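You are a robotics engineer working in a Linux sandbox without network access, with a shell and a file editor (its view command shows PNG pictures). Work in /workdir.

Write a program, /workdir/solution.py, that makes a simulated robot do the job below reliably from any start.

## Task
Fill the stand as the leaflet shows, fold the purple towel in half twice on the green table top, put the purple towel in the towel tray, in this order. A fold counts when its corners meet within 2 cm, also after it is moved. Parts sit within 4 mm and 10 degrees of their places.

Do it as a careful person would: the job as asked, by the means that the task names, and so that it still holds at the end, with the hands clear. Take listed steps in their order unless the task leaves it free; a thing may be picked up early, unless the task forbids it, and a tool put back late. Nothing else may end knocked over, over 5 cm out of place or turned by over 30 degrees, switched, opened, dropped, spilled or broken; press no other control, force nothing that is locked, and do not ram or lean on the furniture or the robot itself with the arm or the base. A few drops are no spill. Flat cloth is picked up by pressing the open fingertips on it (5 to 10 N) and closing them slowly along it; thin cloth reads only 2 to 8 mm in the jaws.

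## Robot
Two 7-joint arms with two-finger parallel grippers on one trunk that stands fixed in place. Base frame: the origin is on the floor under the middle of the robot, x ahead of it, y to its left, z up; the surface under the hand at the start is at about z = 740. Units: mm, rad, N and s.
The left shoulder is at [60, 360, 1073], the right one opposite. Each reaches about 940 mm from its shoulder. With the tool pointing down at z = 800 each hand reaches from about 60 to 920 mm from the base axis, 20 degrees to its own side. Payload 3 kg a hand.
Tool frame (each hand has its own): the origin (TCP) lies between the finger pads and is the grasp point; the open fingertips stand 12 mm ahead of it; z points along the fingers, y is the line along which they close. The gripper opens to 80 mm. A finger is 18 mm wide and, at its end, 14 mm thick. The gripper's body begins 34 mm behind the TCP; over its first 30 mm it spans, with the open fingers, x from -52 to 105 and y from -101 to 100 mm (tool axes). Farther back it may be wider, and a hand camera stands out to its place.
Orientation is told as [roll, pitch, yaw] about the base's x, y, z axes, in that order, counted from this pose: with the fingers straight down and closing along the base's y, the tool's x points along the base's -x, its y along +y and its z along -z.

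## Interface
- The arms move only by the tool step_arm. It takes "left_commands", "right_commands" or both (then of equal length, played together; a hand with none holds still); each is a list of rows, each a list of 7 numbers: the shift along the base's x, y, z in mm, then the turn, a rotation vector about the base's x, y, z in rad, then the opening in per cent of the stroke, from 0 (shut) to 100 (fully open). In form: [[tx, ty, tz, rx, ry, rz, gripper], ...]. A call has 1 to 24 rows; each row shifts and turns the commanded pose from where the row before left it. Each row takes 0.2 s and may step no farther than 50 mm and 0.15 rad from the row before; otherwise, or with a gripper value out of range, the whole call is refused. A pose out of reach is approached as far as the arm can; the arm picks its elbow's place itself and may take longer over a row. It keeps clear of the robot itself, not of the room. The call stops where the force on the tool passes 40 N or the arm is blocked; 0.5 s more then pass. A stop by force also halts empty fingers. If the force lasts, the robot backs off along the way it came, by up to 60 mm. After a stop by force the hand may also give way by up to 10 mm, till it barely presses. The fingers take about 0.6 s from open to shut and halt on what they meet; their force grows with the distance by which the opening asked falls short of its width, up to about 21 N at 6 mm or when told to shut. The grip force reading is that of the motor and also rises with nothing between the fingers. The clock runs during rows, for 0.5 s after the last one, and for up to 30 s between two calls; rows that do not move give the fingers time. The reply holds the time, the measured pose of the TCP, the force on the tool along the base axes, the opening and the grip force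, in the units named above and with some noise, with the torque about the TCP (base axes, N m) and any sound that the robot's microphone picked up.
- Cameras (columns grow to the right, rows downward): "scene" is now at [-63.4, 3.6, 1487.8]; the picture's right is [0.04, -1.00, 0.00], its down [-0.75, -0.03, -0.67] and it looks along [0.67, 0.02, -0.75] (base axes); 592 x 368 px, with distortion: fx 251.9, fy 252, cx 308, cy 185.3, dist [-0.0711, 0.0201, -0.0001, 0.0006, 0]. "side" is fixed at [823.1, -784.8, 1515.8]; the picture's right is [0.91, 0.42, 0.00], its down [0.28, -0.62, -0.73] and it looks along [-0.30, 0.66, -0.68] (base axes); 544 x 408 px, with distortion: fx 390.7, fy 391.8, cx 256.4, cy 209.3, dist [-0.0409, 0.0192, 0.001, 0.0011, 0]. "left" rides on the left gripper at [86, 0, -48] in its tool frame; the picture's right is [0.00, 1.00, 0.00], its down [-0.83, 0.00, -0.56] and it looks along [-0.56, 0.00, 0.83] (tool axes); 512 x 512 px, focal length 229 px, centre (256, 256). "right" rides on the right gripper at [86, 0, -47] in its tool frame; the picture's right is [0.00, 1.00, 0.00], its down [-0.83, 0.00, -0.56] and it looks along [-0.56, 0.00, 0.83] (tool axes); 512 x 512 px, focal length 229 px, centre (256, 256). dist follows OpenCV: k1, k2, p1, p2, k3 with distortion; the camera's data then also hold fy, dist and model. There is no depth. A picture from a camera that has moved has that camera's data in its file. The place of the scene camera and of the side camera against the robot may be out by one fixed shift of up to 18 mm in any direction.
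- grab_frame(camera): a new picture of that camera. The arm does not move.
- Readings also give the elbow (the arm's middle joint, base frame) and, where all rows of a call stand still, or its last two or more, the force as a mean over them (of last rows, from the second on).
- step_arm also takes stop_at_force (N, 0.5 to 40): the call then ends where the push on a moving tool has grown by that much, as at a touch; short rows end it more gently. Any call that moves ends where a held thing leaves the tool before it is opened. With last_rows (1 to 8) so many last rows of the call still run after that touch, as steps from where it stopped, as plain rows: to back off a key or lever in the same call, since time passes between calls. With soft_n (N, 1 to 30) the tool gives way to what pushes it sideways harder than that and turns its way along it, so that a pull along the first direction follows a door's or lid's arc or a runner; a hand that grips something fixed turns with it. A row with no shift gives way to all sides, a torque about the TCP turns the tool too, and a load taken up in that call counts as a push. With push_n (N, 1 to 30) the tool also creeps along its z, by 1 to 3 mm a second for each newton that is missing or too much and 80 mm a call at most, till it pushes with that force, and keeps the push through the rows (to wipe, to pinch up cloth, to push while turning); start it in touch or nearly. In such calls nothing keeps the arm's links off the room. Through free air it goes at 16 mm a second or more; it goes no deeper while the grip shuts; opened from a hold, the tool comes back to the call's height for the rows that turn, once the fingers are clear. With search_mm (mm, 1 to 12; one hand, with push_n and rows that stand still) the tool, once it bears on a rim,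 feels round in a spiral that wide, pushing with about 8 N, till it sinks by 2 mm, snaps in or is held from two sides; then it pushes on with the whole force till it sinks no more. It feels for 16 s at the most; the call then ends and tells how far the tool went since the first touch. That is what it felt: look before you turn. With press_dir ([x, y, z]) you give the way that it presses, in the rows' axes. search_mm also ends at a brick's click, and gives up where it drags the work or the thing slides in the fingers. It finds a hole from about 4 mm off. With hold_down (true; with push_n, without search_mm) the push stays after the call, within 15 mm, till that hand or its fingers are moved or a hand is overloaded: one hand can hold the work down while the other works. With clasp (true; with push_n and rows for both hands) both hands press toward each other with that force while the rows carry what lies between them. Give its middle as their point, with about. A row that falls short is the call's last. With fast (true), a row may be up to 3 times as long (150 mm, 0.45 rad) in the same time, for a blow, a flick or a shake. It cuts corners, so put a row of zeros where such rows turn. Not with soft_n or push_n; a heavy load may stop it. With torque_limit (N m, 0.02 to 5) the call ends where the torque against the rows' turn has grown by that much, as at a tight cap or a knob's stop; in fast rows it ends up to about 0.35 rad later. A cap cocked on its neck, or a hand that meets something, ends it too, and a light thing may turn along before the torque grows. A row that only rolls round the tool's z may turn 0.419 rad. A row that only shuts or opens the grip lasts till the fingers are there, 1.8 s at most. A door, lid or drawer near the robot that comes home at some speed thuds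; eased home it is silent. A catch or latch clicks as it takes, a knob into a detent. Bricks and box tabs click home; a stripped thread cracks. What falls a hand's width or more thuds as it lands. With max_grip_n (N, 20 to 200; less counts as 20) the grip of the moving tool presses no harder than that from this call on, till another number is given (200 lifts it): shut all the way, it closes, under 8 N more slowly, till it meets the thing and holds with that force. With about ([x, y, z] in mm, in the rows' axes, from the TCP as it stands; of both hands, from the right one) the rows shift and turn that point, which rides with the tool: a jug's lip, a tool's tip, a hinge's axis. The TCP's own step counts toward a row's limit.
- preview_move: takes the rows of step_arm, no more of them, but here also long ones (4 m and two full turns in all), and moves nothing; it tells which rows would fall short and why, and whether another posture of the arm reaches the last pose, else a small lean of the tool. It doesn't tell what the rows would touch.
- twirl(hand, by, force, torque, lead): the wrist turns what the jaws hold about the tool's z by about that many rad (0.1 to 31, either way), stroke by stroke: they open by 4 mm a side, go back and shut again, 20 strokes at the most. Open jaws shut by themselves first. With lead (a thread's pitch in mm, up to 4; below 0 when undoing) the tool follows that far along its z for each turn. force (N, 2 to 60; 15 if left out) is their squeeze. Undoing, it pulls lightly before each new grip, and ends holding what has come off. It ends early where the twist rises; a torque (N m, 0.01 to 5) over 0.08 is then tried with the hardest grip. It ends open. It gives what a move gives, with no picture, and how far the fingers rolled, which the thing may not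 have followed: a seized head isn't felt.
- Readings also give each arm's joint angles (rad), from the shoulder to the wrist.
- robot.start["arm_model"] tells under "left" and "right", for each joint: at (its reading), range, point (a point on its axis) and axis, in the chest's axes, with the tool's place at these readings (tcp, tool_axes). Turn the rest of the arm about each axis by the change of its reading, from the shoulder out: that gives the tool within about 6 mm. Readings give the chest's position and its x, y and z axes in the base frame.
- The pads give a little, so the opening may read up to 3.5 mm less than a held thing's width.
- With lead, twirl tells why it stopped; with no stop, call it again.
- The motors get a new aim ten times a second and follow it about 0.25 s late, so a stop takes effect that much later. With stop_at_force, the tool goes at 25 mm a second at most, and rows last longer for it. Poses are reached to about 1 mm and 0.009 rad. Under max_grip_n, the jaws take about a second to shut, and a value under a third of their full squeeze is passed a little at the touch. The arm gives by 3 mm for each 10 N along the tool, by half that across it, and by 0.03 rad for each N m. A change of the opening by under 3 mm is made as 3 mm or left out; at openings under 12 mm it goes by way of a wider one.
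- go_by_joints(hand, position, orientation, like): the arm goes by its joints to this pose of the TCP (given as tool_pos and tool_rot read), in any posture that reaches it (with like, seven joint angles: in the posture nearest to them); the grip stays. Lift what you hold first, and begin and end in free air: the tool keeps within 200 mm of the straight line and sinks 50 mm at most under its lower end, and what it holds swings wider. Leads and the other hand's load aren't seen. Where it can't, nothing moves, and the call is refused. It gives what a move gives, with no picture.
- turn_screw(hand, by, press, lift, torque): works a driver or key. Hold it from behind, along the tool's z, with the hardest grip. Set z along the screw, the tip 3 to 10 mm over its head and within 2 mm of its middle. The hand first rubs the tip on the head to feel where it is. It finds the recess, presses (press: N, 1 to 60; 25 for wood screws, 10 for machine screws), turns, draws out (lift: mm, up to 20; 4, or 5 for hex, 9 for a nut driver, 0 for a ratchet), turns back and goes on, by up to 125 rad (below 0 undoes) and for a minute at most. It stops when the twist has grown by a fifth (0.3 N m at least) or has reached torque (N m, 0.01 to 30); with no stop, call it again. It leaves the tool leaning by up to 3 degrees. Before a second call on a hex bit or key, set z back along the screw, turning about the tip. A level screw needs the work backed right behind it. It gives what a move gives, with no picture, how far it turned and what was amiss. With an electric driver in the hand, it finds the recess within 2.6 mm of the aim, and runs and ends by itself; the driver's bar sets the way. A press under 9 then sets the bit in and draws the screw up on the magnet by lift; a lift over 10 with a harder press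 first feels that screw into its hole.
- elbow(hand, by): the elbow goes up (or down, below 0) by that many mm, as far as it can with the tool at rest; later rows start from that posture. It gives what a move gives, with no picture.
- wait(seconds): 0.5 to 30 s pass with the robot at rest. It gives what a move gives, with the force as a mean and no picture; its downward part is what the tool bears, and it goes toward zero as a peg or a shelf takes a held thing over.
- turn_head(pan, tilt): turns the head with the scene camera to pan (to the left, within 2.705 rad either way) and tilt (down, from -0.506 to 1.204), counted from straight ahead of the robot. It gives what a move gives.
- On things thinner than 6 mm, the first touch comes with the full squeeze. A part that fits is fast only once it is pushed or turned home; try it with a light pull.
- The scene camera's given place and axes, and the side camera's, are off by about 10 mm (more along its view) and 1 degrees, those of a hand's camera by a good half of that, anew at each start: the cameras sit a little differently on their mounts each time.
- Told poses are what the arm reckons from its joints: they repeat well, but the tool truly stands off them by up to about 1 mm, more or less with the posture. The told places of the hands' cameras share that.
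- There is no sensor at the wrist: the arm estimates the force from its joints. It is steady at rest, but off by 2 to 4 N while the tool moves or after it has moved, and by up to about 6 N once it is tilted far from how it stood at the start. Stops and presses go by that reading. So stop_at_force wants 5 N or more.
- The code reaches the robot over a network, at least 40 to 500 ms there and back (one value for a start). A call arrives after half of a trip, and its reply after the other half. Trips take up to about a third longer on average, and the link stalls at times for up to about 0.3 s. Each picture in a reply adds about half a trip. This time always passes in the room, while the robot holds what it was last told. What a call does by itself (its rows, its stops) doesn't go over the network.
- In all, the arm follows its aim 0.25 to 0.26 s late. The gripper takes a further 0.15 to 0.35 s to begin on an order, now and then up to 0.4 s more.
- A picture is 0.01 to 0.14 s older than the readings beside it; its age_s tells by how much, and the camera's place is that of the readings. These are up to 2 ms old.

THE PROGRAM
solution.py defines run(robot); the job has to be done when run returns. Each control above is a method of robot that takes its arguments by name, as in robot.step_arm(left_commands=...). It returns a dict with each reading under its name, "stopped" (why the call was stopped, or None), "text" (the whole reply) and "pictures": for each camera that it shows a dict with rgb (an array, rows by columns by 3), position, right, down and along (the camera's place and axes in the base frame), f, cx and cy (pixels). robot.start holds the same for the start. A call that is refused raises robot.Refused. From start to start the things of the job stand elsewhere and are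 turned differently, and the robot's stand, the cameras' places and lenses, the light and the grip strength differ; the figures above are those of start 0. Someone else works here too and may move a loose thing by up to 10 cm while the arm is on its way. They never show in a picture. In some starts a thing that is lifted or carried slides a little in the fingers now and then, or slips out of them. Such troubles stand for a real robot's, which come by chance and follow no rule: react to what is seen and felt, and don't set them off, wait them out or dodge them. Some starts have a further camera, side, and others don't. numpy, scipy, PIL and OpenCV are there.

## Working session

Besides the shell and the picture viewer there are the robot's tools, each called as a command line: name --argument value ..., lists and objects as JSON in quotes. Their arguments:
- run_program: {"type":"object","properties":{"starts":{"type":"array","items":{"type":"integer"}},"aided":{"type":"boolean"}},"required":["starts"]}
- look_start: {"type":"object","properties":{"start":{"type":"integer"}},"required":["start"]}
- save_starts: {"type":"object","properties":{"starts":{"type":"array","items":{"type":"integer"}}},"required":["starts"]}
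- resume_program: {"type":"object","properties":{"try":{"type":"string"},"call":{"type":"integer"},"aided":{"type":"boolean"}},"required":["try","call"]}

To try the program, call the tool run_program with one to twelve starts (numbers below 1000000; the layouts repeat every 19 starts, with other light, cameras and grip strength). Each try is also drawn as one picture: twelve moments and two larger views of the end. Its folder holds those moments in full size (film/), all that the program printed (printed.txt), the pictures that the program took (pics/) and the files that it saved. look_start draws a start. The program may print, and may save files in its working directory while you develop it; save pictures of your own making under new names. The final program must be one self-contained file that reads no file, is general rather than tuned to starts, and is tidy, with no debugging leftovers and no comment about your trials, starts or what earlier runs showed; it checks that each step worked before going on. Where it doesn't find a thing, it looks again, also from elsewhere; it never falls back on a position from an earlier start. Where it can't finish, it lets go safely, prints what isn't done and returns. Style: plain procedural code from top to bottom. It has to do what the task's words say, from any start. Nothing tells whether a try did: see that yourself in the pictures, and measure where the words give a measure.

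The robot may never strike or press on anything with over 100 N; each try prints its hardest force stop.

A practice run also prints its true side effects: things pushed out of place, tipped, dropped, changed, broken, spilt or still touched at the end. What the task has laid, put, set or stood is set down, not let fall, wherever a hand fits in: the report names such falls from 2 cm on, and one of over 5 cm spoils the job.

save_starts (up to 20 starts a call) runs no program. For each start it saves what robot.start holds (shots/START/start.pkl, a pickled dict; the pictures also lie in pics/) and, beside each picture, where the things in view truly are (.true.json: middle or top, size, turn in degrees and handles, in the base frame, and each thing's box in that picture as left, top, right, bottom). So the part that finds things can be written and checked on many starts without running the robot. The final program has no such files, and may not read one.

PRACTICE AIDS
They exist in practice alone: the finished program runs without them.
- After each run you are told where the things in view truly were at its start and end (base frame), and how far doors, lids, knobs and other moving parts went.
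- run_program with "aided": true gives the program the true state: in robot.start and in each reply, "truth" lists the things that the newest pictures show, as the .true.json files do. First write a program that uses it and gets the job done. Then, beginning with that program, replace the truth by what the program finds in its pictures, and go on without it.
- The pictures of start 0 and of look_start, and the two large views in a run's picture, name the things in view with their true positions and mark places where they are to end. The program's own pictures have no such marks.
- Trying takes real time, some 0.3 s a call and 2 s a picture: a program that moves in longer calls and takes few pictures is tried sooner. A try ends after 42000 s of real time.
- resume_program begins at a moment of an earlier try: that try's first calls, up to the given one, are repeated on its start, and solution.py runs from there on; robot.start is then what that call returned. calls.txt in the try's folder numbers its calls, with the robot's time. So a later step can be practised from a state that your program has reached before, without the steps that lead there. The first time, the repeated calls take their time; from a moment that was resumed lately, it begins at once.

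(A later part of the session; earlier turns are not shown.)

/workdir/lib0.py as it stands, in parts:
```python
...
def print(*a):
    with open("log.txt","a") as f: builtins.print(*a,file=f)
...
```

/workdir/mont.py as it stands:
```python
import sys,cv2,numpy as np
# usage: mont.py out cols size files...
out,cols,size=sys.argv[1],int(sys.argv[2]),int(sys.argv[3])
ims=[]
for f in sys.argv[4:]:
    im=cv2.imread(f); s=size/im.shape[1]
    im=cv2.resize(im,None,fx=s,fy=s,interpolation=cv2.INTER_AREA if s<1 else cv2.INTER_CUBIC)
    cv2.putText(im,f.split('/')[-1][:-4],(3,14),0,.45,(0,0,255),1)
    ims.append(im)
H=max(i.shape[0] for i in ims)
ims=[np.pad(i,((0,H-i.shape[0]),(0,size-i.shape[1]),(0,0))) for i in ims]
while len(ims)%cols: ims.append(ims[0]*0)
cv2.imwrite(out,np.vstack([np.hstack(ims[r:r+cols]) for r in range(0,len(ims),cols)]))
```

run_program --starts '[1,5,6,10,11,18]' --aided true

```text
start 1: the program ran to its end; ended at 67 s after 42 calls; force stops 0; side effects: none; picture: runs/007_start1/film.png
truly, at the start (base frame, mm): guest stand middle [527.0, 441.0, 751.0], turned -114.0 degrees; guest beaker middle [437.0, 192.0, 778.0], turned 94.0 degrees; small shampoo bottle middle [330.0, 216.0, 778.0], turned 102.0 degrees; small bath foam bottle middle [260.0, 142.0, 778.0], turned -73.0 degrees; small lotion bottle middle [553.0, 171.0, 778.0], turned 123.0 degrees; guest soap middle [258.0, 316.0, 751.0], turned -96.0 degrees; purple towel middle [488.0, -20.0, 760.0], its own corners [[371.0, -45.0, 743.0], [452.0, -91.0, 747.0], [630.0, -122.0, 743.0], [400.0, -33.0, 804.0]], 27% lying open; green table top top [565.0, 0.0, 740.0], turned -90.0 degrees; towel tray top [429.0, -271.0, 744.0], turned -113.0 degrees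; towel tray middle [429.0, -271.0, 752.0], turned -113.0 degrees; guest stand leaflet middle [805.0, 355.0, 873.0], turned -85.0 degrees
truly, at the end (base frame, mm): guest stand middle [527.0, 441.0, 751.0], turned -114.0 degrees; guest beaker middle [437.0, 192.0, 778.0], turned 94.0 degrees; small shampoo bottle middle [330.0, 216.0, 778.0], turned 102.0 degrees; small bath foam bottle middle [260.0, 142.0, 778.0], turned -73.0 degrees; small lotion bottle middle [553.0, 171.0, 778.0], turned 123.0 degrees; guest soap middle [258.0, 316.0, 751.0], turned -96.0 degrees; purple towel middle [488.0, -20.0, 760.0], its own corners [[371.0, -45.0, 743.0], [452.0, -91.0, 747.0], [630.0, -122.0, 743.0], [400.0, -33.0, 804.0]], 27% lying open; green table top top [565.0, 0.0, 740.0], turned -90.0 degrees; towel tray top [429.0, -271.0, 744.0], turned -113.0 degrees; guest stand leaflet middle [805.0, 355.0, 873.0], turned -85.0 degrees

start 5: the program ran to its end; ended at 46 s after 42 calls; force stops 0; side effects: none; picture: runs/007_start5/film.png
truly, at the start (base frame, mm): guest stand middle [643.0, 361.0, 751.0], turned -130.0 degrees; guest beaker middle [573.0, 32.0, 778.0], turned -73.0 degrees; small shampoo bottle middle [551.0, 128.0, 778.0], turned -109.0 degrees; small bath foam bottle middle [614.0, 216.0, 778.0], turned 81.0 degrees; small lotion bottle middle [667.0, 65.0, 778.0], turned -18.0 degrees; guest soap middle [759.0, 23.0, 751.0], turned -76.0 degrees; purple towel middle [608.0, -73.0, 761.0], its own corners [[505.0, -95.0, 743.0], [595.0, -151.0, 747.0], [764.0, -139.0, 743.0], [532.0, -111.0, 805.0]], 25% lying open; green table top top [765.0, -100.0, 740.0], turned -90.0 degrees; towel tray top [668.0, -394.0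, 744.0], turned -63.0 degrees; towel tray middle [668.0, -394.0, 752.0], turned -63.0 degrees
truly, at the end (base frame, mm): guest stand middle [643.0, 361.0, 751.0], turned -130.0 degrees; guest beaker middle [573.0, 32.0, 778.0], turned -73.0 degrees; small shampoo bottle middle [551.0, 128.0, 778.0], turned -109.0 degrees; small bath foam bottle middle [614.0, 216.0, 778.0], turned 81.0 degrees; small lotion bottle middle [667.0, 65.0, 778.0], turned -18.0 degrees; guest soap middle [759.0, 23.0, 751.0], turned -76.0 degrees; purple towel middle [608.0, -73.0, 761.0], its own corners [[505.0, -95.0, 743.0], [595.0, -151.0, 747.0], [764.0, -139.0, 743.0], [532.0, -111.0, 805.0]], 25% lying open; green table top top [765.0, -100.0, 740.0], turned -90.0 degrees; towel tray top [668.0, -394.0, 744.0], turned -63.0 degrees

start 6: the program ran to its end; ended at 47 s after 42 calls; force stops 0; side effects: none; picture: runs/007_start6/film.png
truly, at the start (base frame, mm): guest stand middle [654.0, 565.0, 751.0], turned 111.0 degrees; guest beaker middle [582.0, 288.0, 778.0], turned -163.0 degrees; small shampoo bottle middle [635.0, 189.0, 778.0], turned 136.0 degrees; small bath foam bottle middle [763.0, 279.0, 778.0], turned 1.0 degrees; small lotion bottle middle [501.0, 472.0, 778.0], turned -7.0 degrees; guest soap middle [429.0, 442.0, 751.0], turned -175.0 degrees; purple towel middle [590.0, 2.0, 761.0], its own corners [[482.0, -41.0, 743.0], [569.0, -79.0, 749.0], [741.0, -75.0, 743.0], [504.0, -30.0, 801.0]], 26% lying open; green table top top [715.0, 50.0, 740.0], turned -90.0 degrees; towel tray top [606.0, -257.0, 744.0], turned -115.0 degrees; towel tray middle [606.0, -257.0, 752.0], turned -115.0 degrees
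truly, at the end (base frame, mm): guest stand middle [654.0, 565.0, 751.0], turned 111.0 degrees; guest beaker middle [582.0, 288.0, 778.0], turned -163.0 degrees; small shampoo bottle middle [635.0, 189.0, 778.0], turned 136.0 degrees; small bath foam bottle middle [763.0, 279.0, 778.0], turned 1.0 degrees; small lotion bottle middle [501.0, 472.0, 778.0], turned -7.0 degrees; guest soap middle [429.0, 442.0, 751.0], turned -175.0 degrees; purple towel middle [590.0, 2.0, 761.0], its own corners [[482.0, -41.0, 743.0], [569.0, -79.0, 749.0], [741.0, -75.0, 743.0], [504.0, -30.0, 801.0]], 26% lying open; green table top top [715.0, 50.0, 740.0], turned -90.0 degrees; towel tray top [606.0, -257.0, 744.0], turned -115.0 degrees; guest stand leaflet middle [920.0, 344.0, 873.0], turned -92.0 degrees

start 10: the program ran to its end; ended at 51 s after 42 calls; force stops 0; side effects: none; picture: runs/007_start10/film.png
truly, at the start (base frame, mm): guest stand middle [473.0, 354.0, 751.0], turned 34.0 degrees; guest beaker middle [399.0, 549.0, 778.0], turned 111.0 degrees; small shampoo bottle middle [297.0, 307.0, 778.0], turned -72.0 degrees; small bath foam bottle middle [326.0, 134.0, 778.0], turned 83.0 degrees; small lotion bottle middle [328.0, 414.0, 778.0], turned 42.0 degrees; guest soap middle [571.0, 122.0, 751.0], turned -43.0 degrees; purple towel middle [402.0, -19.0, 762.0], its own corners [[298.0, -80.0, 743.0], [398.0, -110.0, 767.0], [566.0, -50.0, 743.0], [342.0, -89.0, 781.0]], 26% lying open; green table top top [565.0, 0.0, 740.0], turned -90.0 degrees; towel tray top [478.0, -371.0, 744.0], turned -99.0 degrees; guest stand leaflet middle [718.0, 426.0, 873.0], turned -87.0 degrees; towel tray middle [478.0, -371.0, 752.0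], turned -99.0 degrees
truly, at the end (base frame, mm): guest stand middle [473.0, 354.0, 751.0], turned 34.0 degrees; guest beaker middle [399.0, 549.0, 778.0], turned 111.0 degrees; small shampoo bottle middle [297.0, 307.0, 778.0], turned -72.0 degrees; small bath foam bottle middle [326.0, 134.0, 778.0], turned 83.0 degrees; small lotion bottle middle [328.0, 414.0, 778.0], turned 42.0 degrees; guest soap middle [571.0, 122.0, 751.0], turned -43.0 degrees; purple towel middle [402.0, -19.0, 762.0], its own corners [[298.0, -80.0, 743.0], [398.0, -110.0, 767.0], [566.0, -50.0, 743.0], [342.0, -89.0, 781.0]], 26% lying open; green table top top [565.0, 0.0, 740.0], turned -90.0 degrees; towel tray top [478.0, -371.0, 744.0], turned -99.0 degrees; guest stand leaflet middle [718.0, 426.0, 873.0], turned -87.0 degrees

start 11: the program ran to its end; ended at 56 s after 42 calls; force stops 0; side effects: none; picture: runs/007_start11/film.png
truly, at the start (base frame, mm): guest stand middle [526.0, 491.0, 751.0], turned 123.0 degrees; guest beaker middle [577.0, 168.0, 778.0], turned 138.0 degrees; small shampoo bottle middle [579.0, 44.0, 778.0], turned 18.0 degrees; small bath foam bottle middle [447.0, 130.0, 778.0], turned 0.0 degrees; small lotion bottle middle [349.0, 294.0, 778.0], turned 117.0 degrees; guest soap middle [293.0, 432.0, 751.0], turned 61.0 degrees; purple towel middle [505.0, -19.0, 762.0], its own corners [[388.0, -28.0, 743.0], [464.0, -88.0, 747.0], [631.0, -124.0, 743.0], [415.0, -30.0, 801.0]], 27% lying open; green table top top [565.0, 0.0, 740.0], turned -90.0 degrees; towel tray top [466.0, -246.0, 744.0], turned -87.0 degrees; guest stand leaflet middle [757.0, 350.0, 873.0], turned -90.0 degrees; towel tray middle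 [466.0, -246.0, 752.0], turned -87.0 degrees
truly, at the end (base frame, mm): guest stand middle [526.0, 491.0, 751.0], turned 123.0 degrees; guest beaker middle [577.0, 168.0, 778.0], turned 138.0 degrees; small shampoo bottle middle [579.0, 44.0, 778.0], turned 18.0 degrees; small bath foam bottle middle [447.0, 130.0, 778.0], turned 0.0 degrees; small lotion bottle middle [349.0, 294.0, 778.0], turned 117.0 degrees; guest soap middle [293.0, 432.0, 751.0], turned 61.0 degrees; purple towel middle [505.0, -19.0, 762.0], its own corners [[388.0, -28.0, 743.0], [464.0, -88.0, 747.0], [631.0, -124.0, 743.0], [415.0, -30.0, 801.0]], 27% lying open; green table top top [565.0, 0.0, 740.0], turned -90.0 degrees; towel tray top [466.0, -246.0, 744.0], turned -87.0 degrees; guest stand leaflet middle [757.0, 350.0, 873.0], turned -90.0 degrees

start 18: the program ran to its end; ended at 54 s after 42 calls; force stops 0; side effects: none; picture: runs/007_start18/film.png
truly, at the start (base frame, mm): guest stand middle [626.0, 273.0, 751.0], turned -102.0 degrees; guest beaker middle [671.0, 82.0, 778.0], turned 99.0 degrees; small shampoo bottle middle [416.0, 327.0, 778.0], turned 62.0 degrees; small bath foam bottle middle [473.0, 289.0, 778.0], turned -102.0 degrees; small lotion bottle middle [761.0, 415.0, 778.0], turned -51.0 degrees; guest soap middle [433.0, -36.0, 751.0], turned -146.0 degrees; purple towel middle [557.0, -100.0, 760.0], its own corners [[440.0, -125.0, 743.0], [525.0, -172.0, 747.0], [704.0, -191.0, 743.0], [471.0, -142.0, 788.0]], 26% lying open; green table top top [715.0, -100.0, 740.0], turned -90.0 degrees; towel tray top [698.0, -479.0, 744.0], turned -104.0 degrees; guest stand leaflet middle [907.0, 183.0, 873.0], turned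 -94.0 degrees; towel tray middle [698.0, -479.0, 752.0], turned -104.0 degrees
truly, at the end (base frame, mm): guest stand middle [626.0, 273.0, 751.0], turned -102.0 degrees; guest beaker middle [671.0, 82.0, 778.0], turned 99.0 degrees; small shampoo bottle middle [416.0, 327.0, 778.0], turned 62.0 degrees; small bath foam bottle middle [473.0, 289.0, 778.0], turned -102.0 degrees; small lotion bottle middle [761.0, 415.0, 778.0], turned -51.0 degrees; guest soap middle [433.0, -36.0, 751.0], turned -146.0 degrees; purple towel middle [557.0, -100.0, 760.0], its own corners [[440.0, -125.0, 743.0], [525.0, -172.0, 747.0], [704.0, -191.0, 743.0], [471.0, -142.0, 788.0]], 26% lying open; green table top top [715.0, -100.0, 740.0], turned -90.0 degrees; towel tray top [698.0, -479.0, 744.0], turned -104.0 degrees; guest stand leaflet middle [907.0, 183.0, 873.0], turned -94.0 degrees
```

```bash
cd /workdir; for R in runs/007*; do echo $R; grep -v "every row" $R/log.txt | grep -E "short|stopped" | cut -c1-250; tail -1 $R/log.txt | cut -c1-20; done; R=runs/007_start10;  python3 mont.py v/a.png 6 300 $(ls $R/pics/*.png | tail -n 17)
```

```text
runs/007_start1
guest soap [258.0, 316.0, 751.0] 0 left hand would fall short: row 3, 4, 5, 6 (row 3: joint 2, 4 at its end (1 is at the shoulder); short by 51.0 mm and 0.07 rad; no clear posture reaches the last pose from here; it does with the tool turned by [-0.1
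guest soap [258.0, 316.0, 751.0] -1.57 left hand would fall short: row 3, 4, 5, 6 (row 3: joint 2, 4 at its end (1 is at the shoulder); short by 51.0 mm and 0.314 rad; no clear posture reaches the last pose from here; it does with the tool turned by 
66.1/216 mv r [550.7
runs/007_start10
small shampoo bottle [297.0, 307.0, 778.0] 0 left hand would fall short: row 3, 4, 5, 6 (row 3: joint 4 at its end (1 is at the shoulder); short by 17.0 mm and 0.017 rad; another posture of the arm reaches the last pose)
small shampoo bottle [297.0, 307.0, 778.0] -1.57 left hand would fall short: row 3, 4, 5, 6 (row 3: joint 4 at its end (1 is at the shoulder); short by 17.0 mm and 0.122 rad; another posture of the arm reaches the last pose)
51.0/180 mv r [469.3
runs/007_start11
guest soap [293.0, 432.0, 751.0] 0 left hand would fall short: row 3, 4, 5, 6 (row 3: joint 2, 4 at its end (1 is at the shoulder); short by 20.0 mm and 0.017 rad; another posture of the arm reaches the last pose)
guest soap [293.0, 432.0, 751.0] -1.57 left hand would fall short: row 3, 4, 5, 6 (row 3: joint 2, 4 at its end (1 is at the shoulder); short by 21.0 mm and 0.122 rad; another posture of the arm reaches the last pose)
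55.6/187 mv r [556.5
runs/007_start18
53.8/177 mv r [520.6
runs/007_start5
45.5/153 mv r [537.0
runs/007_start6
47.1/161 mv r [595.2
```

View /workdir/v/a.png

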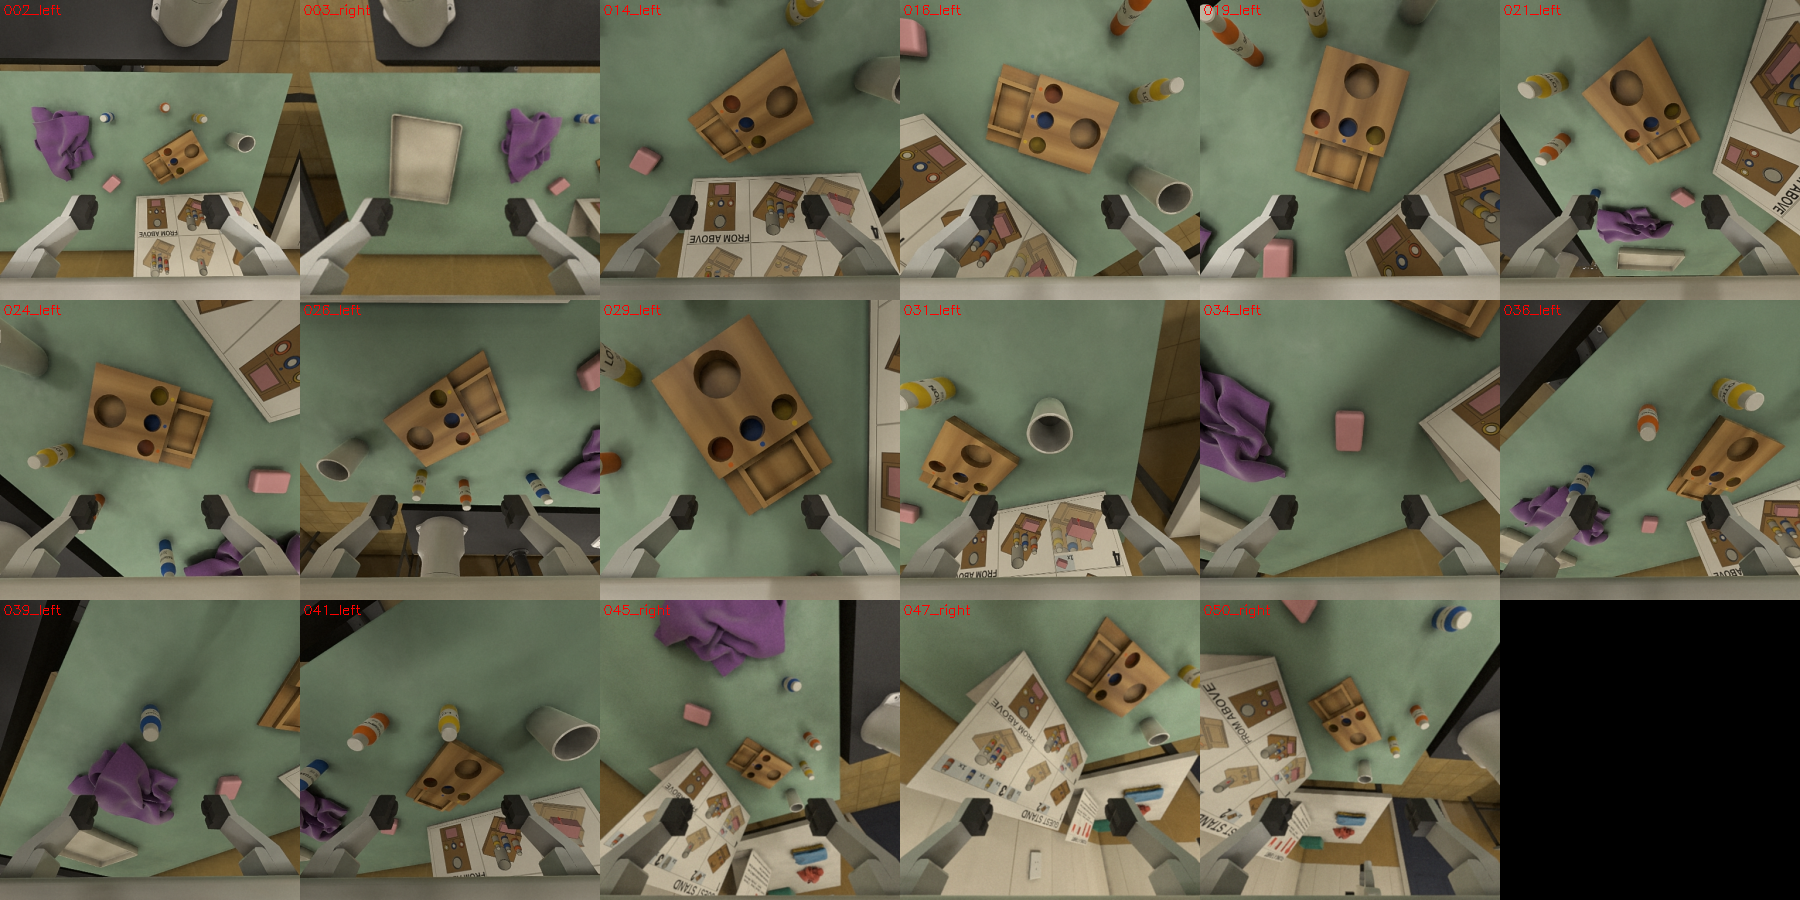

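```bash
cd /workdir; cat > dv.py <<'EOF'
import numpy as np, cv2, pickle, json, glob
from scipy.spatial.transform import Rotation as Rot
def proj(p,X):
    d=np.asarray(X,float)-p['position']; z=d@p['along']; x=d@p['right']/z; y=d@p['down']/z
    if 'dist' in p:
        k1,k2,p1,p2,k3=p['dist']; r2=x*x+y*y; s=1+k1*r2+k2*r2*r2+k3*r2**3
        x,y=x*s+2*p1*x*y+p2*(r2+2*x*x), y*s+p1*(r2+2*y*y)+2*p2*x*y
    return np.stack([p['f']*x+p['cx'],p.get('fy',p['f'])*y+p['cy']],-1)
def ortho(p,c,yaw,z,w,h,res,off=0):
    u,v=np.meshgrid((np.arange(int(w/res))+.5)*res-w/2,h/2-(np.arange(int(h/res))+.5)*res)
    X=np.stack([c[0]+u*np.cos(yaw)-v*np.sin(yaw),c[1]+u*np.sin(yaw)+v*np.cos(yaw),u*0+z],-1)
    m=(proj(p,X)+off).astype(np.float32)
    return cv2.remap(p['rgb'],m[...,0],m[...,1],cv2.INTER_CUBIC)
def things(i):
    T={}
    for f in glob.glob(f'/workdir/shots/{i}/pics/*.true.json'):
        for t in json.load(open(f))['things']:
            if t['name']!='towel tray' or 'centre' in t: T[t['name']]=t
    return T
def tile(ims,cols,out):
    H=max(i.shape[0] for i in ims); W=max(i.shape[1] for i in ims)
    ims=[np.pad(i,((0,H-i.shape[0]),(0,W-i.shape[1]),(0,0))) for i in ims]
    while len(ims)%cols: ims.append(ims[0]*0)
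    cv2.imwrite(out,np.vstack([np.hstack(ims[r:r+cols]) for r in range(0,len(ims),cols)])[:,:,::-1])
EOF
python3 -c "
from dv import *
ims=[]
for i in range(19):
    s=pickle.load(open(f'shots/{i}/start.pkl','rb')); t=things(i)['guest stand']
    print(i,[ (c,s['pictures'][c]['f'],s['pictures'][c]['cx'],'dist' in s['pictures'][c]) for c in ('left','right')]) if i<4 else 0
    ims.append(ortho(s['pictures']['left'],t['centre'],np.radians(t['yaw']),762,150,220,1))
tile(ims,10,'v/b.png')
ims=[]
for i in (10,1,6):
    P=pickle.load(open(f'runs/007_start{i}/pics.pkl','rb')); t=things(i)['guest stand']
    ims.append(ortho(P[8]['pic'],t['centre'],np.radians(t['yaw']),762,150,220,.3))
tile(ims,3,'v/a.png')
a=cv2.imread('v/a.png'); b=cv2.imread('v/b.png'); cv2.imwrite('v/a.png',np.vstack([a,b[:,:a.shape[1]]]))
"
```

```text
0 [('left', 228.9, 256.0, False), ('right', 228.9, 256.0, False)]
1 [('left', 228.9, 256.0, False), ('right', 228.9, 256.0, False)]
2 [('left', 228.9, 256.0, False), ('right', 228.9, 256.0, False)]
3 [('left', 228.9, 256.0, False), ('right', 228.9, 256.0, False)]
```

View /workdir/v/a.png

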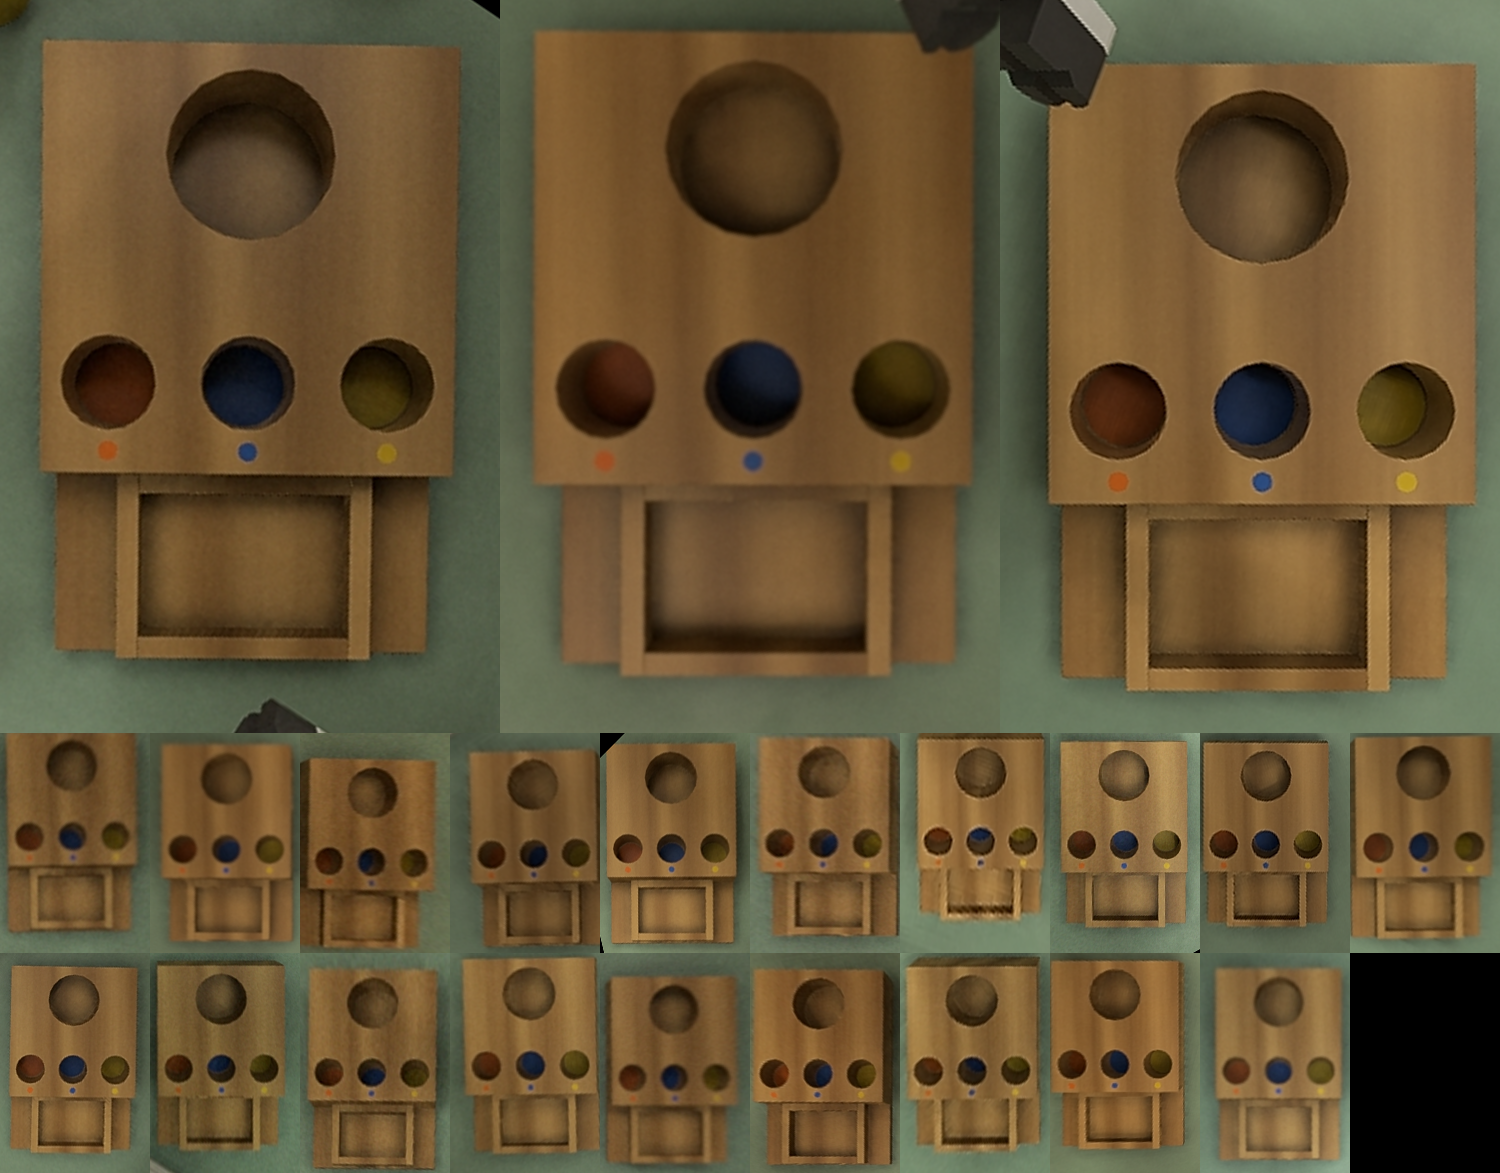

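```bash
cd /workdir; cat >> dv.py <<'EOF'
def runpics(i,run='007'): return pickle.load(open(f'/workdir/runs/{run}_start{i}/pics.pkl','rb'))
EOF
cat > cal1.py <<'EOF'
from dv import *
from scipy.optimize import least_squares
from scipy.ndimage import map_coordinates
np.set_printoptions(precision=2,suppress=True,linewidth=160)
def circle(x,y,r,z,n):
    a=np.arange(n)*2*np.pi/n; N=np.c_[np.cos(a),np.sin(a),0*a]
    return np.array([x,y,z])+r*N,N
def seg(a,b,z,n):
    a,b=np.array(a,float),np.array(b,float); t=np.linspace(.08,.92,n)[:,None]; e=(b-a)/np.linalg.norm(b-a)
    return np.c_[a+(b-a)*t,np.full(n,z)],np.tile([e[1],-e[0],0],(n,1))
G0=dict(by=63.6,br=25.8,hy=-6.3,hx=43.2,hr=14.4,w=64,dy=-27.9,dr=3,zd=-6,dx=34,d0=-45,d1=-91,fy=-34.2)
def model(g):
    parts=[(*circle(0,g['by'],g['br'],0,36),0,1)]+[(*circle(k*g['hx'],g['hy'],g['hr'],0,20),0,1) for k in(-1,0,1)]
    w=g['w']
    parts+=[(*seg((w,-30),(w,97.5),0,16),1,-1),(*seg((w,97.5),(-w,97.5),0,16),1,-1),(*seg((-w,97.5),(-w,-30),0,16),1,-1)]
    x,a,b,z=g['dx'],g['d1'],g['d0'],g['zd']
    parts+=[(*seg(p,q,z,8),0,1) for p,q in (((x,a),(x,b)),((-x,b),(-x,a)),((-x,a),(x,a)),((x,b),(-x,b)))]
    return np.vstack([p[0] for p in parts]),np.vstack([p[1] for p in parts]),np.concatenate([[p[2]]*len(p[0]) for p in parts]),np.concatenate([[p[3]]*len(p[0]) for p in parts]),np.concatenate([[i]*len(p[0]) for i,p in enumerate(parts)])
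def fixed(p,c):
    A=np.array([p['right'],p['down'],p['along']]); B=Rot.from_rotvec(np.array(c[3:6])/1000).as_matrix()@A
    return dict(p,position=p['position']+np.array(c[:3])@A,right=B[0] if 0 else (Rot.from_rotvec(np.array(c[3:6])/1000).as_matrix()@A)[0],down=B[1],along=B[2])
def place(s,X,shift=True):
    R=Rot.from_rotvec([0,0,s[3]]).as_matrix(); return X@R.T+(s[:3] if shift else 0)
def search(ch,px,n,reach,sign):
    t=np.arange(-reach-1,reach+1.01,.5); Q=px[:,None]+n[:,None]*t[None,:,None]
    v=map_coordinates(ch,[Q[...,1]-OFF,Q[...,0]-OFF],order=1,mode='nearest')
    d=(v[:,2:]-v[:,:-2])*sign[:,None]; i=np.argmax(d[:,1:-1],1)+1; r=np.arange(len(i))
    a,b,c=d[r,i-1],d[r,i],d[r,i+1]; o=np.clip(.5*(a-c)/np.minimum(a-2*b+c,-1e-6),-1,1)
    return px+n*(t[i+1]+o*.5)[:,None],b
OFF=0.5
def observe(p,ch,s,g,reach):
    X,N,k,sg,idx=model(g); X=place(s,X); N=place(s,N,False)
    px=proj(p,X); T=np.cross(N,[0,0,1]); t=proj(p,X+T)-px; n=np.c_[-t[:,1],t[:,0]]; n/=np.linalg.norm(n,axis=1)[:,None]
    n*=np.sign(np.sum((proj(p,X+N)-px)*n,1))[:,None]
    o0,b0=search(ch[0],px,n,reach,sg); o1,b1=search(ch[1],px,n,reach,sg)
    o=np.where(k[:,None]==0,o0,o1); b=np.where(k==0,b0,b1)
    ok=(b>3)&((k==0)|(np.sum((p['position']-X)*N,1)<0))&(px.min(1)>4)&(px.max(1)<508)&(px[:,1]<340)
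    return o,n,ok,idx
def chans(p):
    im=cv2.GaussianBlur(p['rgb'].astype(np.float32),(0,0),.7); return im[...,0]*.6+im[...,1]*.4,im[...,0]-im[...,1]
def fit(V,s,g,free=(),zprior=100):
    cams={'left':np.zeros(6),'right':np.zeros(6)}; g=dict(g); s=np.array(s,float); CH=[chans(v['pic']) for v in V]
    loc=[s.copy() for v in V]; OB=[]
    for v,ch,l in zip(V,CH,loc):
        for reach in (12,8,4,2.5):
            o,n,ok,idx=observe(v['pic'],ch,l,g,reach); X=model(g)[0]
            l[:]=least_squares(lambda x:np.sum((proj(v['pic'],place(x,X))-o)*n,1)[ok&(idx<7)],l,loss='soft_l1',f_scale=.5,x_scale=[1,1,1,.01]).x
        OB.append(observe(v['pic'],ch,l,g,2.5))
    def unpack(x): return x[:4],{'left':x[4:10],'right':x[10:16]},dict(g,**dict(zip(free,x[16:])))
    def res(x):
        s,c,gg=unpack(x); X=place(s,model(gg)[0])
        r=[np.sum((proj(fixed(v['pic'],c[v['hand']]),X)-o)*n,1)[ok] for v,(o,n,ok,_) in zip(V,OB)]
        return np.concatenate(r+[x[4:16]/np.tile([5,5,5,9,9,9],2)*.3,[(s[2]-762)/zprior]])
    x=np.r_[s,np.zeros(12),[g[k] for k in free]]
    for it in range(2):
        x=least_squares(res,x,loss='cauchy',f_scale=.4).x; s,c,gg=unpack(x)
        OB=[observe(fixed(v['pic'],c[v['hand']]),ch,s,gg,2) for v,ch in zip(V,CH)]
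    r=res(x); return s,c,gg,np.median(abs(r))
if __name__=='__main__':
  for i in (1,5,6,10,11,18):
    V=[v for v in runpics(i) if v['tag']=='stand']; t=things(i)['guest stand']; s0=np.r_[t['centre'][:2],762,np.radians(t['yaw'])]
    s,c,g,r=fit(V,s0,G0,free=('by','br','hy','hx','hr','w','zd','dx','d0','d1'))
    print(i,(s-s0)*[1,1,1,57.3],c['left'],c['right'],round(r,2)); print('   ',{k:round(float(v),2) for k,v in g.items()})
    pickle.dump(c,open(f'v/cal{i}.pkl','wb'))
EOF
time python3 cal1.py
```

```text
1 [ 1.27 -0.7  -0.3  -0.3 ] [ 1.48 -2.74  4.29  8.89  2.52 -2.03] [-1.11  2.65 -0.51  1.58  8.81 -4.35] 0.15
    {'by': 63.23, 'br': 25.47, 'hy': -6.72, 'hx': 42.93, 'hr': 14.13, 'w': 64.0, 'dy': -27.9, 'dr': 3.0, 'zd': -8.25, 'dx': 34.39, 'd0': -41.99, 'd1': -88.87, 'fy': -34.2}
5 [ 0.84 -0.63 -0.09  0.18] [ 3.36 -4.32  3.96  1.16  0.76  7.51] [-4.99  0.6  -2.74 -4.43 10.32 10.07] 0.16
    {'by': 63.25, 'br': 25.58, 'hy': -6.79, 'hx': 42.96, 'hr': 14.31, 'w': 63.98, 'dy': -27.9, 'dr': 3.0, 'zd': -8.1, 'dx': 34.44, 'd0': -41.92, 'd1': -89.08, 'fy': -34.2}
6 [ 1.23  0.44  0.32 -0.41] [-4.7   4.17  0.56  5.17  0.27 -8.2 ] [ -5.7   10.59  -2.08 -17.08   2.72   1.04] 0.12
    {'by': 63.66, 'br': 25.65, 'hy': -6.18, 'hx': 42.91, 'hr': 14.43, 'w': 63.76, 'dy': -27.9, 'dr': 3.0, 'zd': -7.91, 'dx': 34.39, 'd0': -41.16, 'd1': -88.2, 'fy': -34.2}
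10 [-0.01  0.63 -0.14 -0.5 ] [ -0.86  -0.72  -3.95   8.17 -10.93   2.46] [ 1.3   4.14  3.28 -9.11  0.63  1.15] 0.16
    {'by': 63.49, 'br': 25.67, 'hy': -6.51, 'hx': 42.99, 'hr': 14.38, 'w': 63.97, 'dy': -27.9, 'dr': 3.0, 'zd': -8.17, 'dx': 34.49, 'd0': -41.64, 'd1': -88.9, 'fy': -34.2}
11 [ 0.59 -0.13 -0.16 -0.06] [ 4.08 -4.01 -4.67  8.01  7.77 -0.85] [-0.66 -7.9  -1.32  5.44  2.33  1.87] 0.14
    {'by': 63.35, 'br': 25.73, 'hy': -6.85, 'hx': 43.15, 'hr': 14.38, 'w': 64.26, 'dy': -27.9, 'dr': 3.0, 'zd': -7.45, 'dx': 34.45, 'd0': -41.98, 'd1': -89.17, 'fy': -34.2}
18 [-0.02 -0.51 -1.03  0.37] [ 0.74  4.73 -4.22 -7.62 -2.94  4.29] [  1.47   0.45   2.16 -12.29 -12.15  -5.08] 0.16
    {'by': 63.39, 'br': 25.45, 'hy': -6.4, 'hx': 42.93, 'hr': 14.17, 'w': 64.06, 'dy': -27.9, 'dr': 3.0, 'zd': -7.71, 'dx': 34.36, 'd0': -41.63, 'd1': -88.69, 'fy': -34.2}
real	0m15.560s
user	0m16.064s
sys	0m0.213s
```

```bash
cd /workdir
cat > col.py <<'EOF'
from dv import *
np.set_printoptions(precision=2,suppress=True,linewidth=160)
def tones(rgb):
    L=np.log(cv2.GaussianBlur(rgb.astype(np.float32),(0,0),.8)+6)
    F=np.stack([L[...,0]-L[...,1],L[...,2]-L[...,1],L[...,1]],-1)
    g=(F[...,0]<-.08)&(F[...,0]>-.6)&(F[...,1]<0.0)&(F[...,1]>-.5)&(F[...,2]>3.8)
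    m=np.median(F[g],0); return F-m,m
ST={}; M=[]
def add(n,F,p,X):
    u=proj(p,X).round().astype(int)
    if 3<u[0]<508 and 3<u[1]<335: ST.setdefault(n,[]).append(F[u[1],u[0]])
import cal1
for i in (1,5,6,10,11,18):
    c=pickle.load(open(f'v/cal{i}.pkl','rb')); T=things(i)
    for v in runpics(i):
        p=cal1.fixed(v['pic'],c[v['hand']]); F,m=tones(p['rgb']); M.append(m)
        for n,t in T.items():
            if 'centre' not in t: continue
            x,y,_=t['centre']; d=p['position'][:2]-[x,y]; D=np.linalg.norm(d); d=d/D
            if D>330: continue
            if 'bottle' in n:
                add('cap',F,p,[x,y,816])
                if D>90: add(n,F,p,[x+13*d[0],y+13*d[1],788]); add(n+' low',F,p,[x+13*d[0],y+13*d[1],748])
            if 'soap' in n: add(n,F,p,[x,y,762])
            if 'beaker' in n:
                if D>110: add(n+' wall',F,p,[x+24*d[0],y+24*d[1],780])
                add(n+' rim',F,p,[x+24.5*d[1],y-24.5*d[0],815])
            if n=='guest stand': 
                for k in(-45,45): add(n,F,p,cal1.place([x,y,762,np.radians(t['yaw'])],np.array([k,40,0])))
            if 'tray' in n: add(n,F,p,[x,y,744])
            if n=='purple towel':
                for k in range(10): add(n,F,p,[x+np.random.randn()*18,y+np.random.randn()*18,775])
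for n,v in ST.items():
    v=np.array(v); print(f'{n:28s}',len(v),*[np.percentile(v[:,k],[3,50,97]) for k in range(3)])
M2=[tones(pickle.load(open(f'shots/{i}/start.pkl','rb'))['pictures'][c]['rgb'])[1] for i in range(19) for c in ('left','right','scene')]
print(np.percentile(M2,[0,10,50,90,100],axis=0).T)
ims=[]
for i in (1,5,6):
    for v in runpics(i)[:2]:
        F,m=tones(v['pic']['rgb']); ims.append(np.clip(np.stack([F[...,0]*200+100,F[...,2]*120+100,F[...,1]*200+100],-1),0,255).astype(np.uint8))
for i in (1,6):
  for v in runpics(i)[9:12]: ims.append(cv2.resize(v['pic']['rgb'][140:310,171:341],None,fx=3,fy=3,interpolation=cv2.INTER_CUBIC))
tile([cv2.resize(x,(400,400),interpolation=cv2.INTER_AREA) for x in ims[:6]+ims[6:]],4,'v/a.png')
EOF
python3 col.py
```

```text
guest stand                  137 [0.34 0.39 0.41] [-0.36 -0.31 -0.22] [-0.29 -0.07  0.12]
guest beaker wall            29 [0.1  0.12 0.17] [-0.02  0.02  0.07] [-0.37 -0.12  0.05]
guest beaker rim             36 [0.07 0.16 0.19] [0.   0.08 0.11] [-0.5   0.2   0.42]
cap                          101 [0.16 0.17 0.18] [0.06 0.09 0.12] [0.14 0.33 0.52]
small bath foam bottle       34 [-0.07  0.13  0.2 ] [-0.    0.15  0.43] [-0.69 -0.08  0.15]
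small bath foam bottle low   41 [-0.56 -0.4  -0.06] [0.24 0.55 0.68] [-1.22 -1.   -0.5 ]
small lotion bottle          29 [0.18 0.22 0.31] [-1.18 -0.14  0.01] [-0.31 -0.04  0.18]
small lotion bottle low      35 [0.23 0.29 0.32] [-1.43 -1.16 -0.6 ] [-0.83 -0.5  -0.24]
guest soap                   27 [0.42 0.45 0.49] [0.15 0.17 0.18] [-0.14  0.09  0.24]
purple towel                 219 [0.32 0.51 0.59] [0.37 0.59 0.67] [-1.23 -0.54 -0.05]
towel tray                   6 [0.18 0.19 0.2 ] [0.05 0.05 0.08] [0.21 0.31 0.35]
small shampoo bottle         27 [0.18 0.27 0.61] [-0.39 -0.06  0.05] [-0.51 -0.09  0.17]
small shampoo bottle low     30 [0.37 0.7  0.78] [-0.9  -0.68 -0.17] [-1.21 -0.93 -0.43]
[[-0.23 -0.16 -0.13 -0.09 -0.08]
 [-0.29 -0.27 -0.23 -0.18 -0.15]
 [ 4.66  4.76  4.87  5.    5.06]]
```

View /workdir/v/a.png

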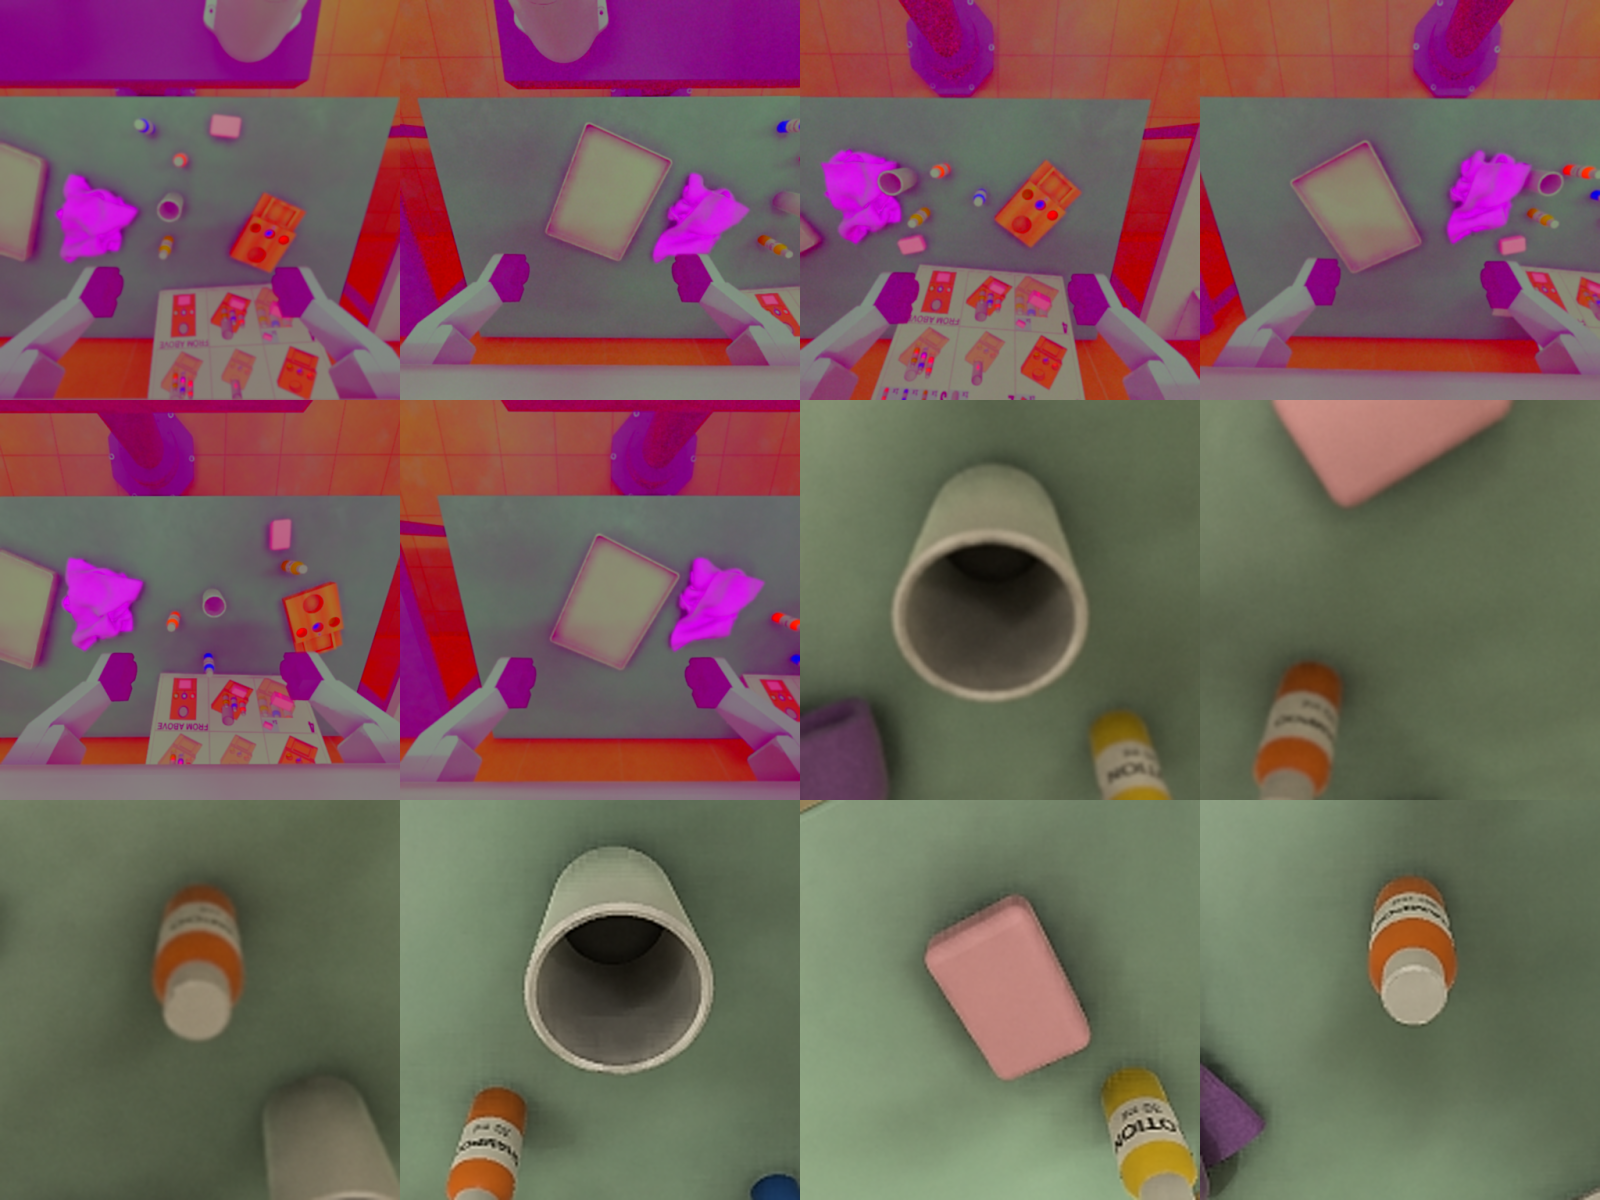

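```bash
cd /workdir
cat > m1.py <<'EOF'
from dv import *
import cal1
from scipy.optimize import least_squares
np.set_printoptions(precision=1,suppress=True)
p={k:np.array(v) for k,v in json.load(open('runs/002_start0/pics/003_left.json')).items()}
obs=np.array([[97,180],[450,131],[111,409],[473,416]])
def f(x):
    X=np.array([[0,-210,0],[0,210,0],[x[3],-210,x[4]],[x[3],210,x[4]]]); return (proj(p,cal1.place([x[0],x[1],740+x[5]*0,x[2]],X))-obs).ravel()
r=least_squares(f,[790,130,.15,150,260,0]); print(r.x,np.degrees(r.x[2]),r.fun)
# side sections: rectify onto vertical plane through the axis, facing the camera
ims=[]
for i,n in ((6,'small shampoo bottle'),(10,'small lotion bottle'),(6,'guest beaker'),(10,'guest beaker')):
    c=pickle.load(open(f'v/cal{i}.pkl','rb')); t=things(i)[n]; best=None
    for v in runpics(i):
        p=cal1.fixed(v['pic'],c[v['hand']]); d=p['position']-np.r_[t['centre'][:2],780]; u=proj(p,t['centre'])
        s=np.linalg.norm(d[:2])/np.linalg.norm(d)**2
        if 30<u[0]<480 and 30<u[1]<320 and d@p['along']<0 and (best is None or s>best[0]): best=(s,p,d)
    _,p,d=best; e=np.array([-d[1],d[0],0])/np.linalg.norm(d[:2]); print(d)
    u,v=np.meshgrid(np.arange(-40,40,.2),np.arange(840,720,-.2))
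    m=(proj(p,np.r_[t['centre'][:2],0]+u[...,None]*e+v[...,None]*[0,0,1])-.5).astype(np.float32)
    im=cv2.remap(p['rgb'],m[...,0],m[...,1],cv2.INTER_CUBIC)
    for z in range(740,830,10): cv2.line(im,(0,(840-z)*5),(30,(840-z)*5),(255,0,0)); cv2.putText(im,str(z),(32,(840-z)*5+4),0,.4,(255,0,0))
    for x in range(-30,31,10): cv2.line(im,(200+x*5,0),(200+x*5,20),(255,0,0))
    ims.append(im)
tile(ims,4,'v/a.png')
EOF
python3 m1.py
```

```text
[795.  139.8   0.2 146.5 269.7   0. ] 8.76439192475772 [ 3.4 -4.6 -4.2 -1.5  0.8  0.5  0.7 -0.5]
[-111.6  130.7  169.6]
[ -0.4 152.6 169.3]
[-58.6  31.7 169.6]
[-138.1 -106.1  170.6]
```

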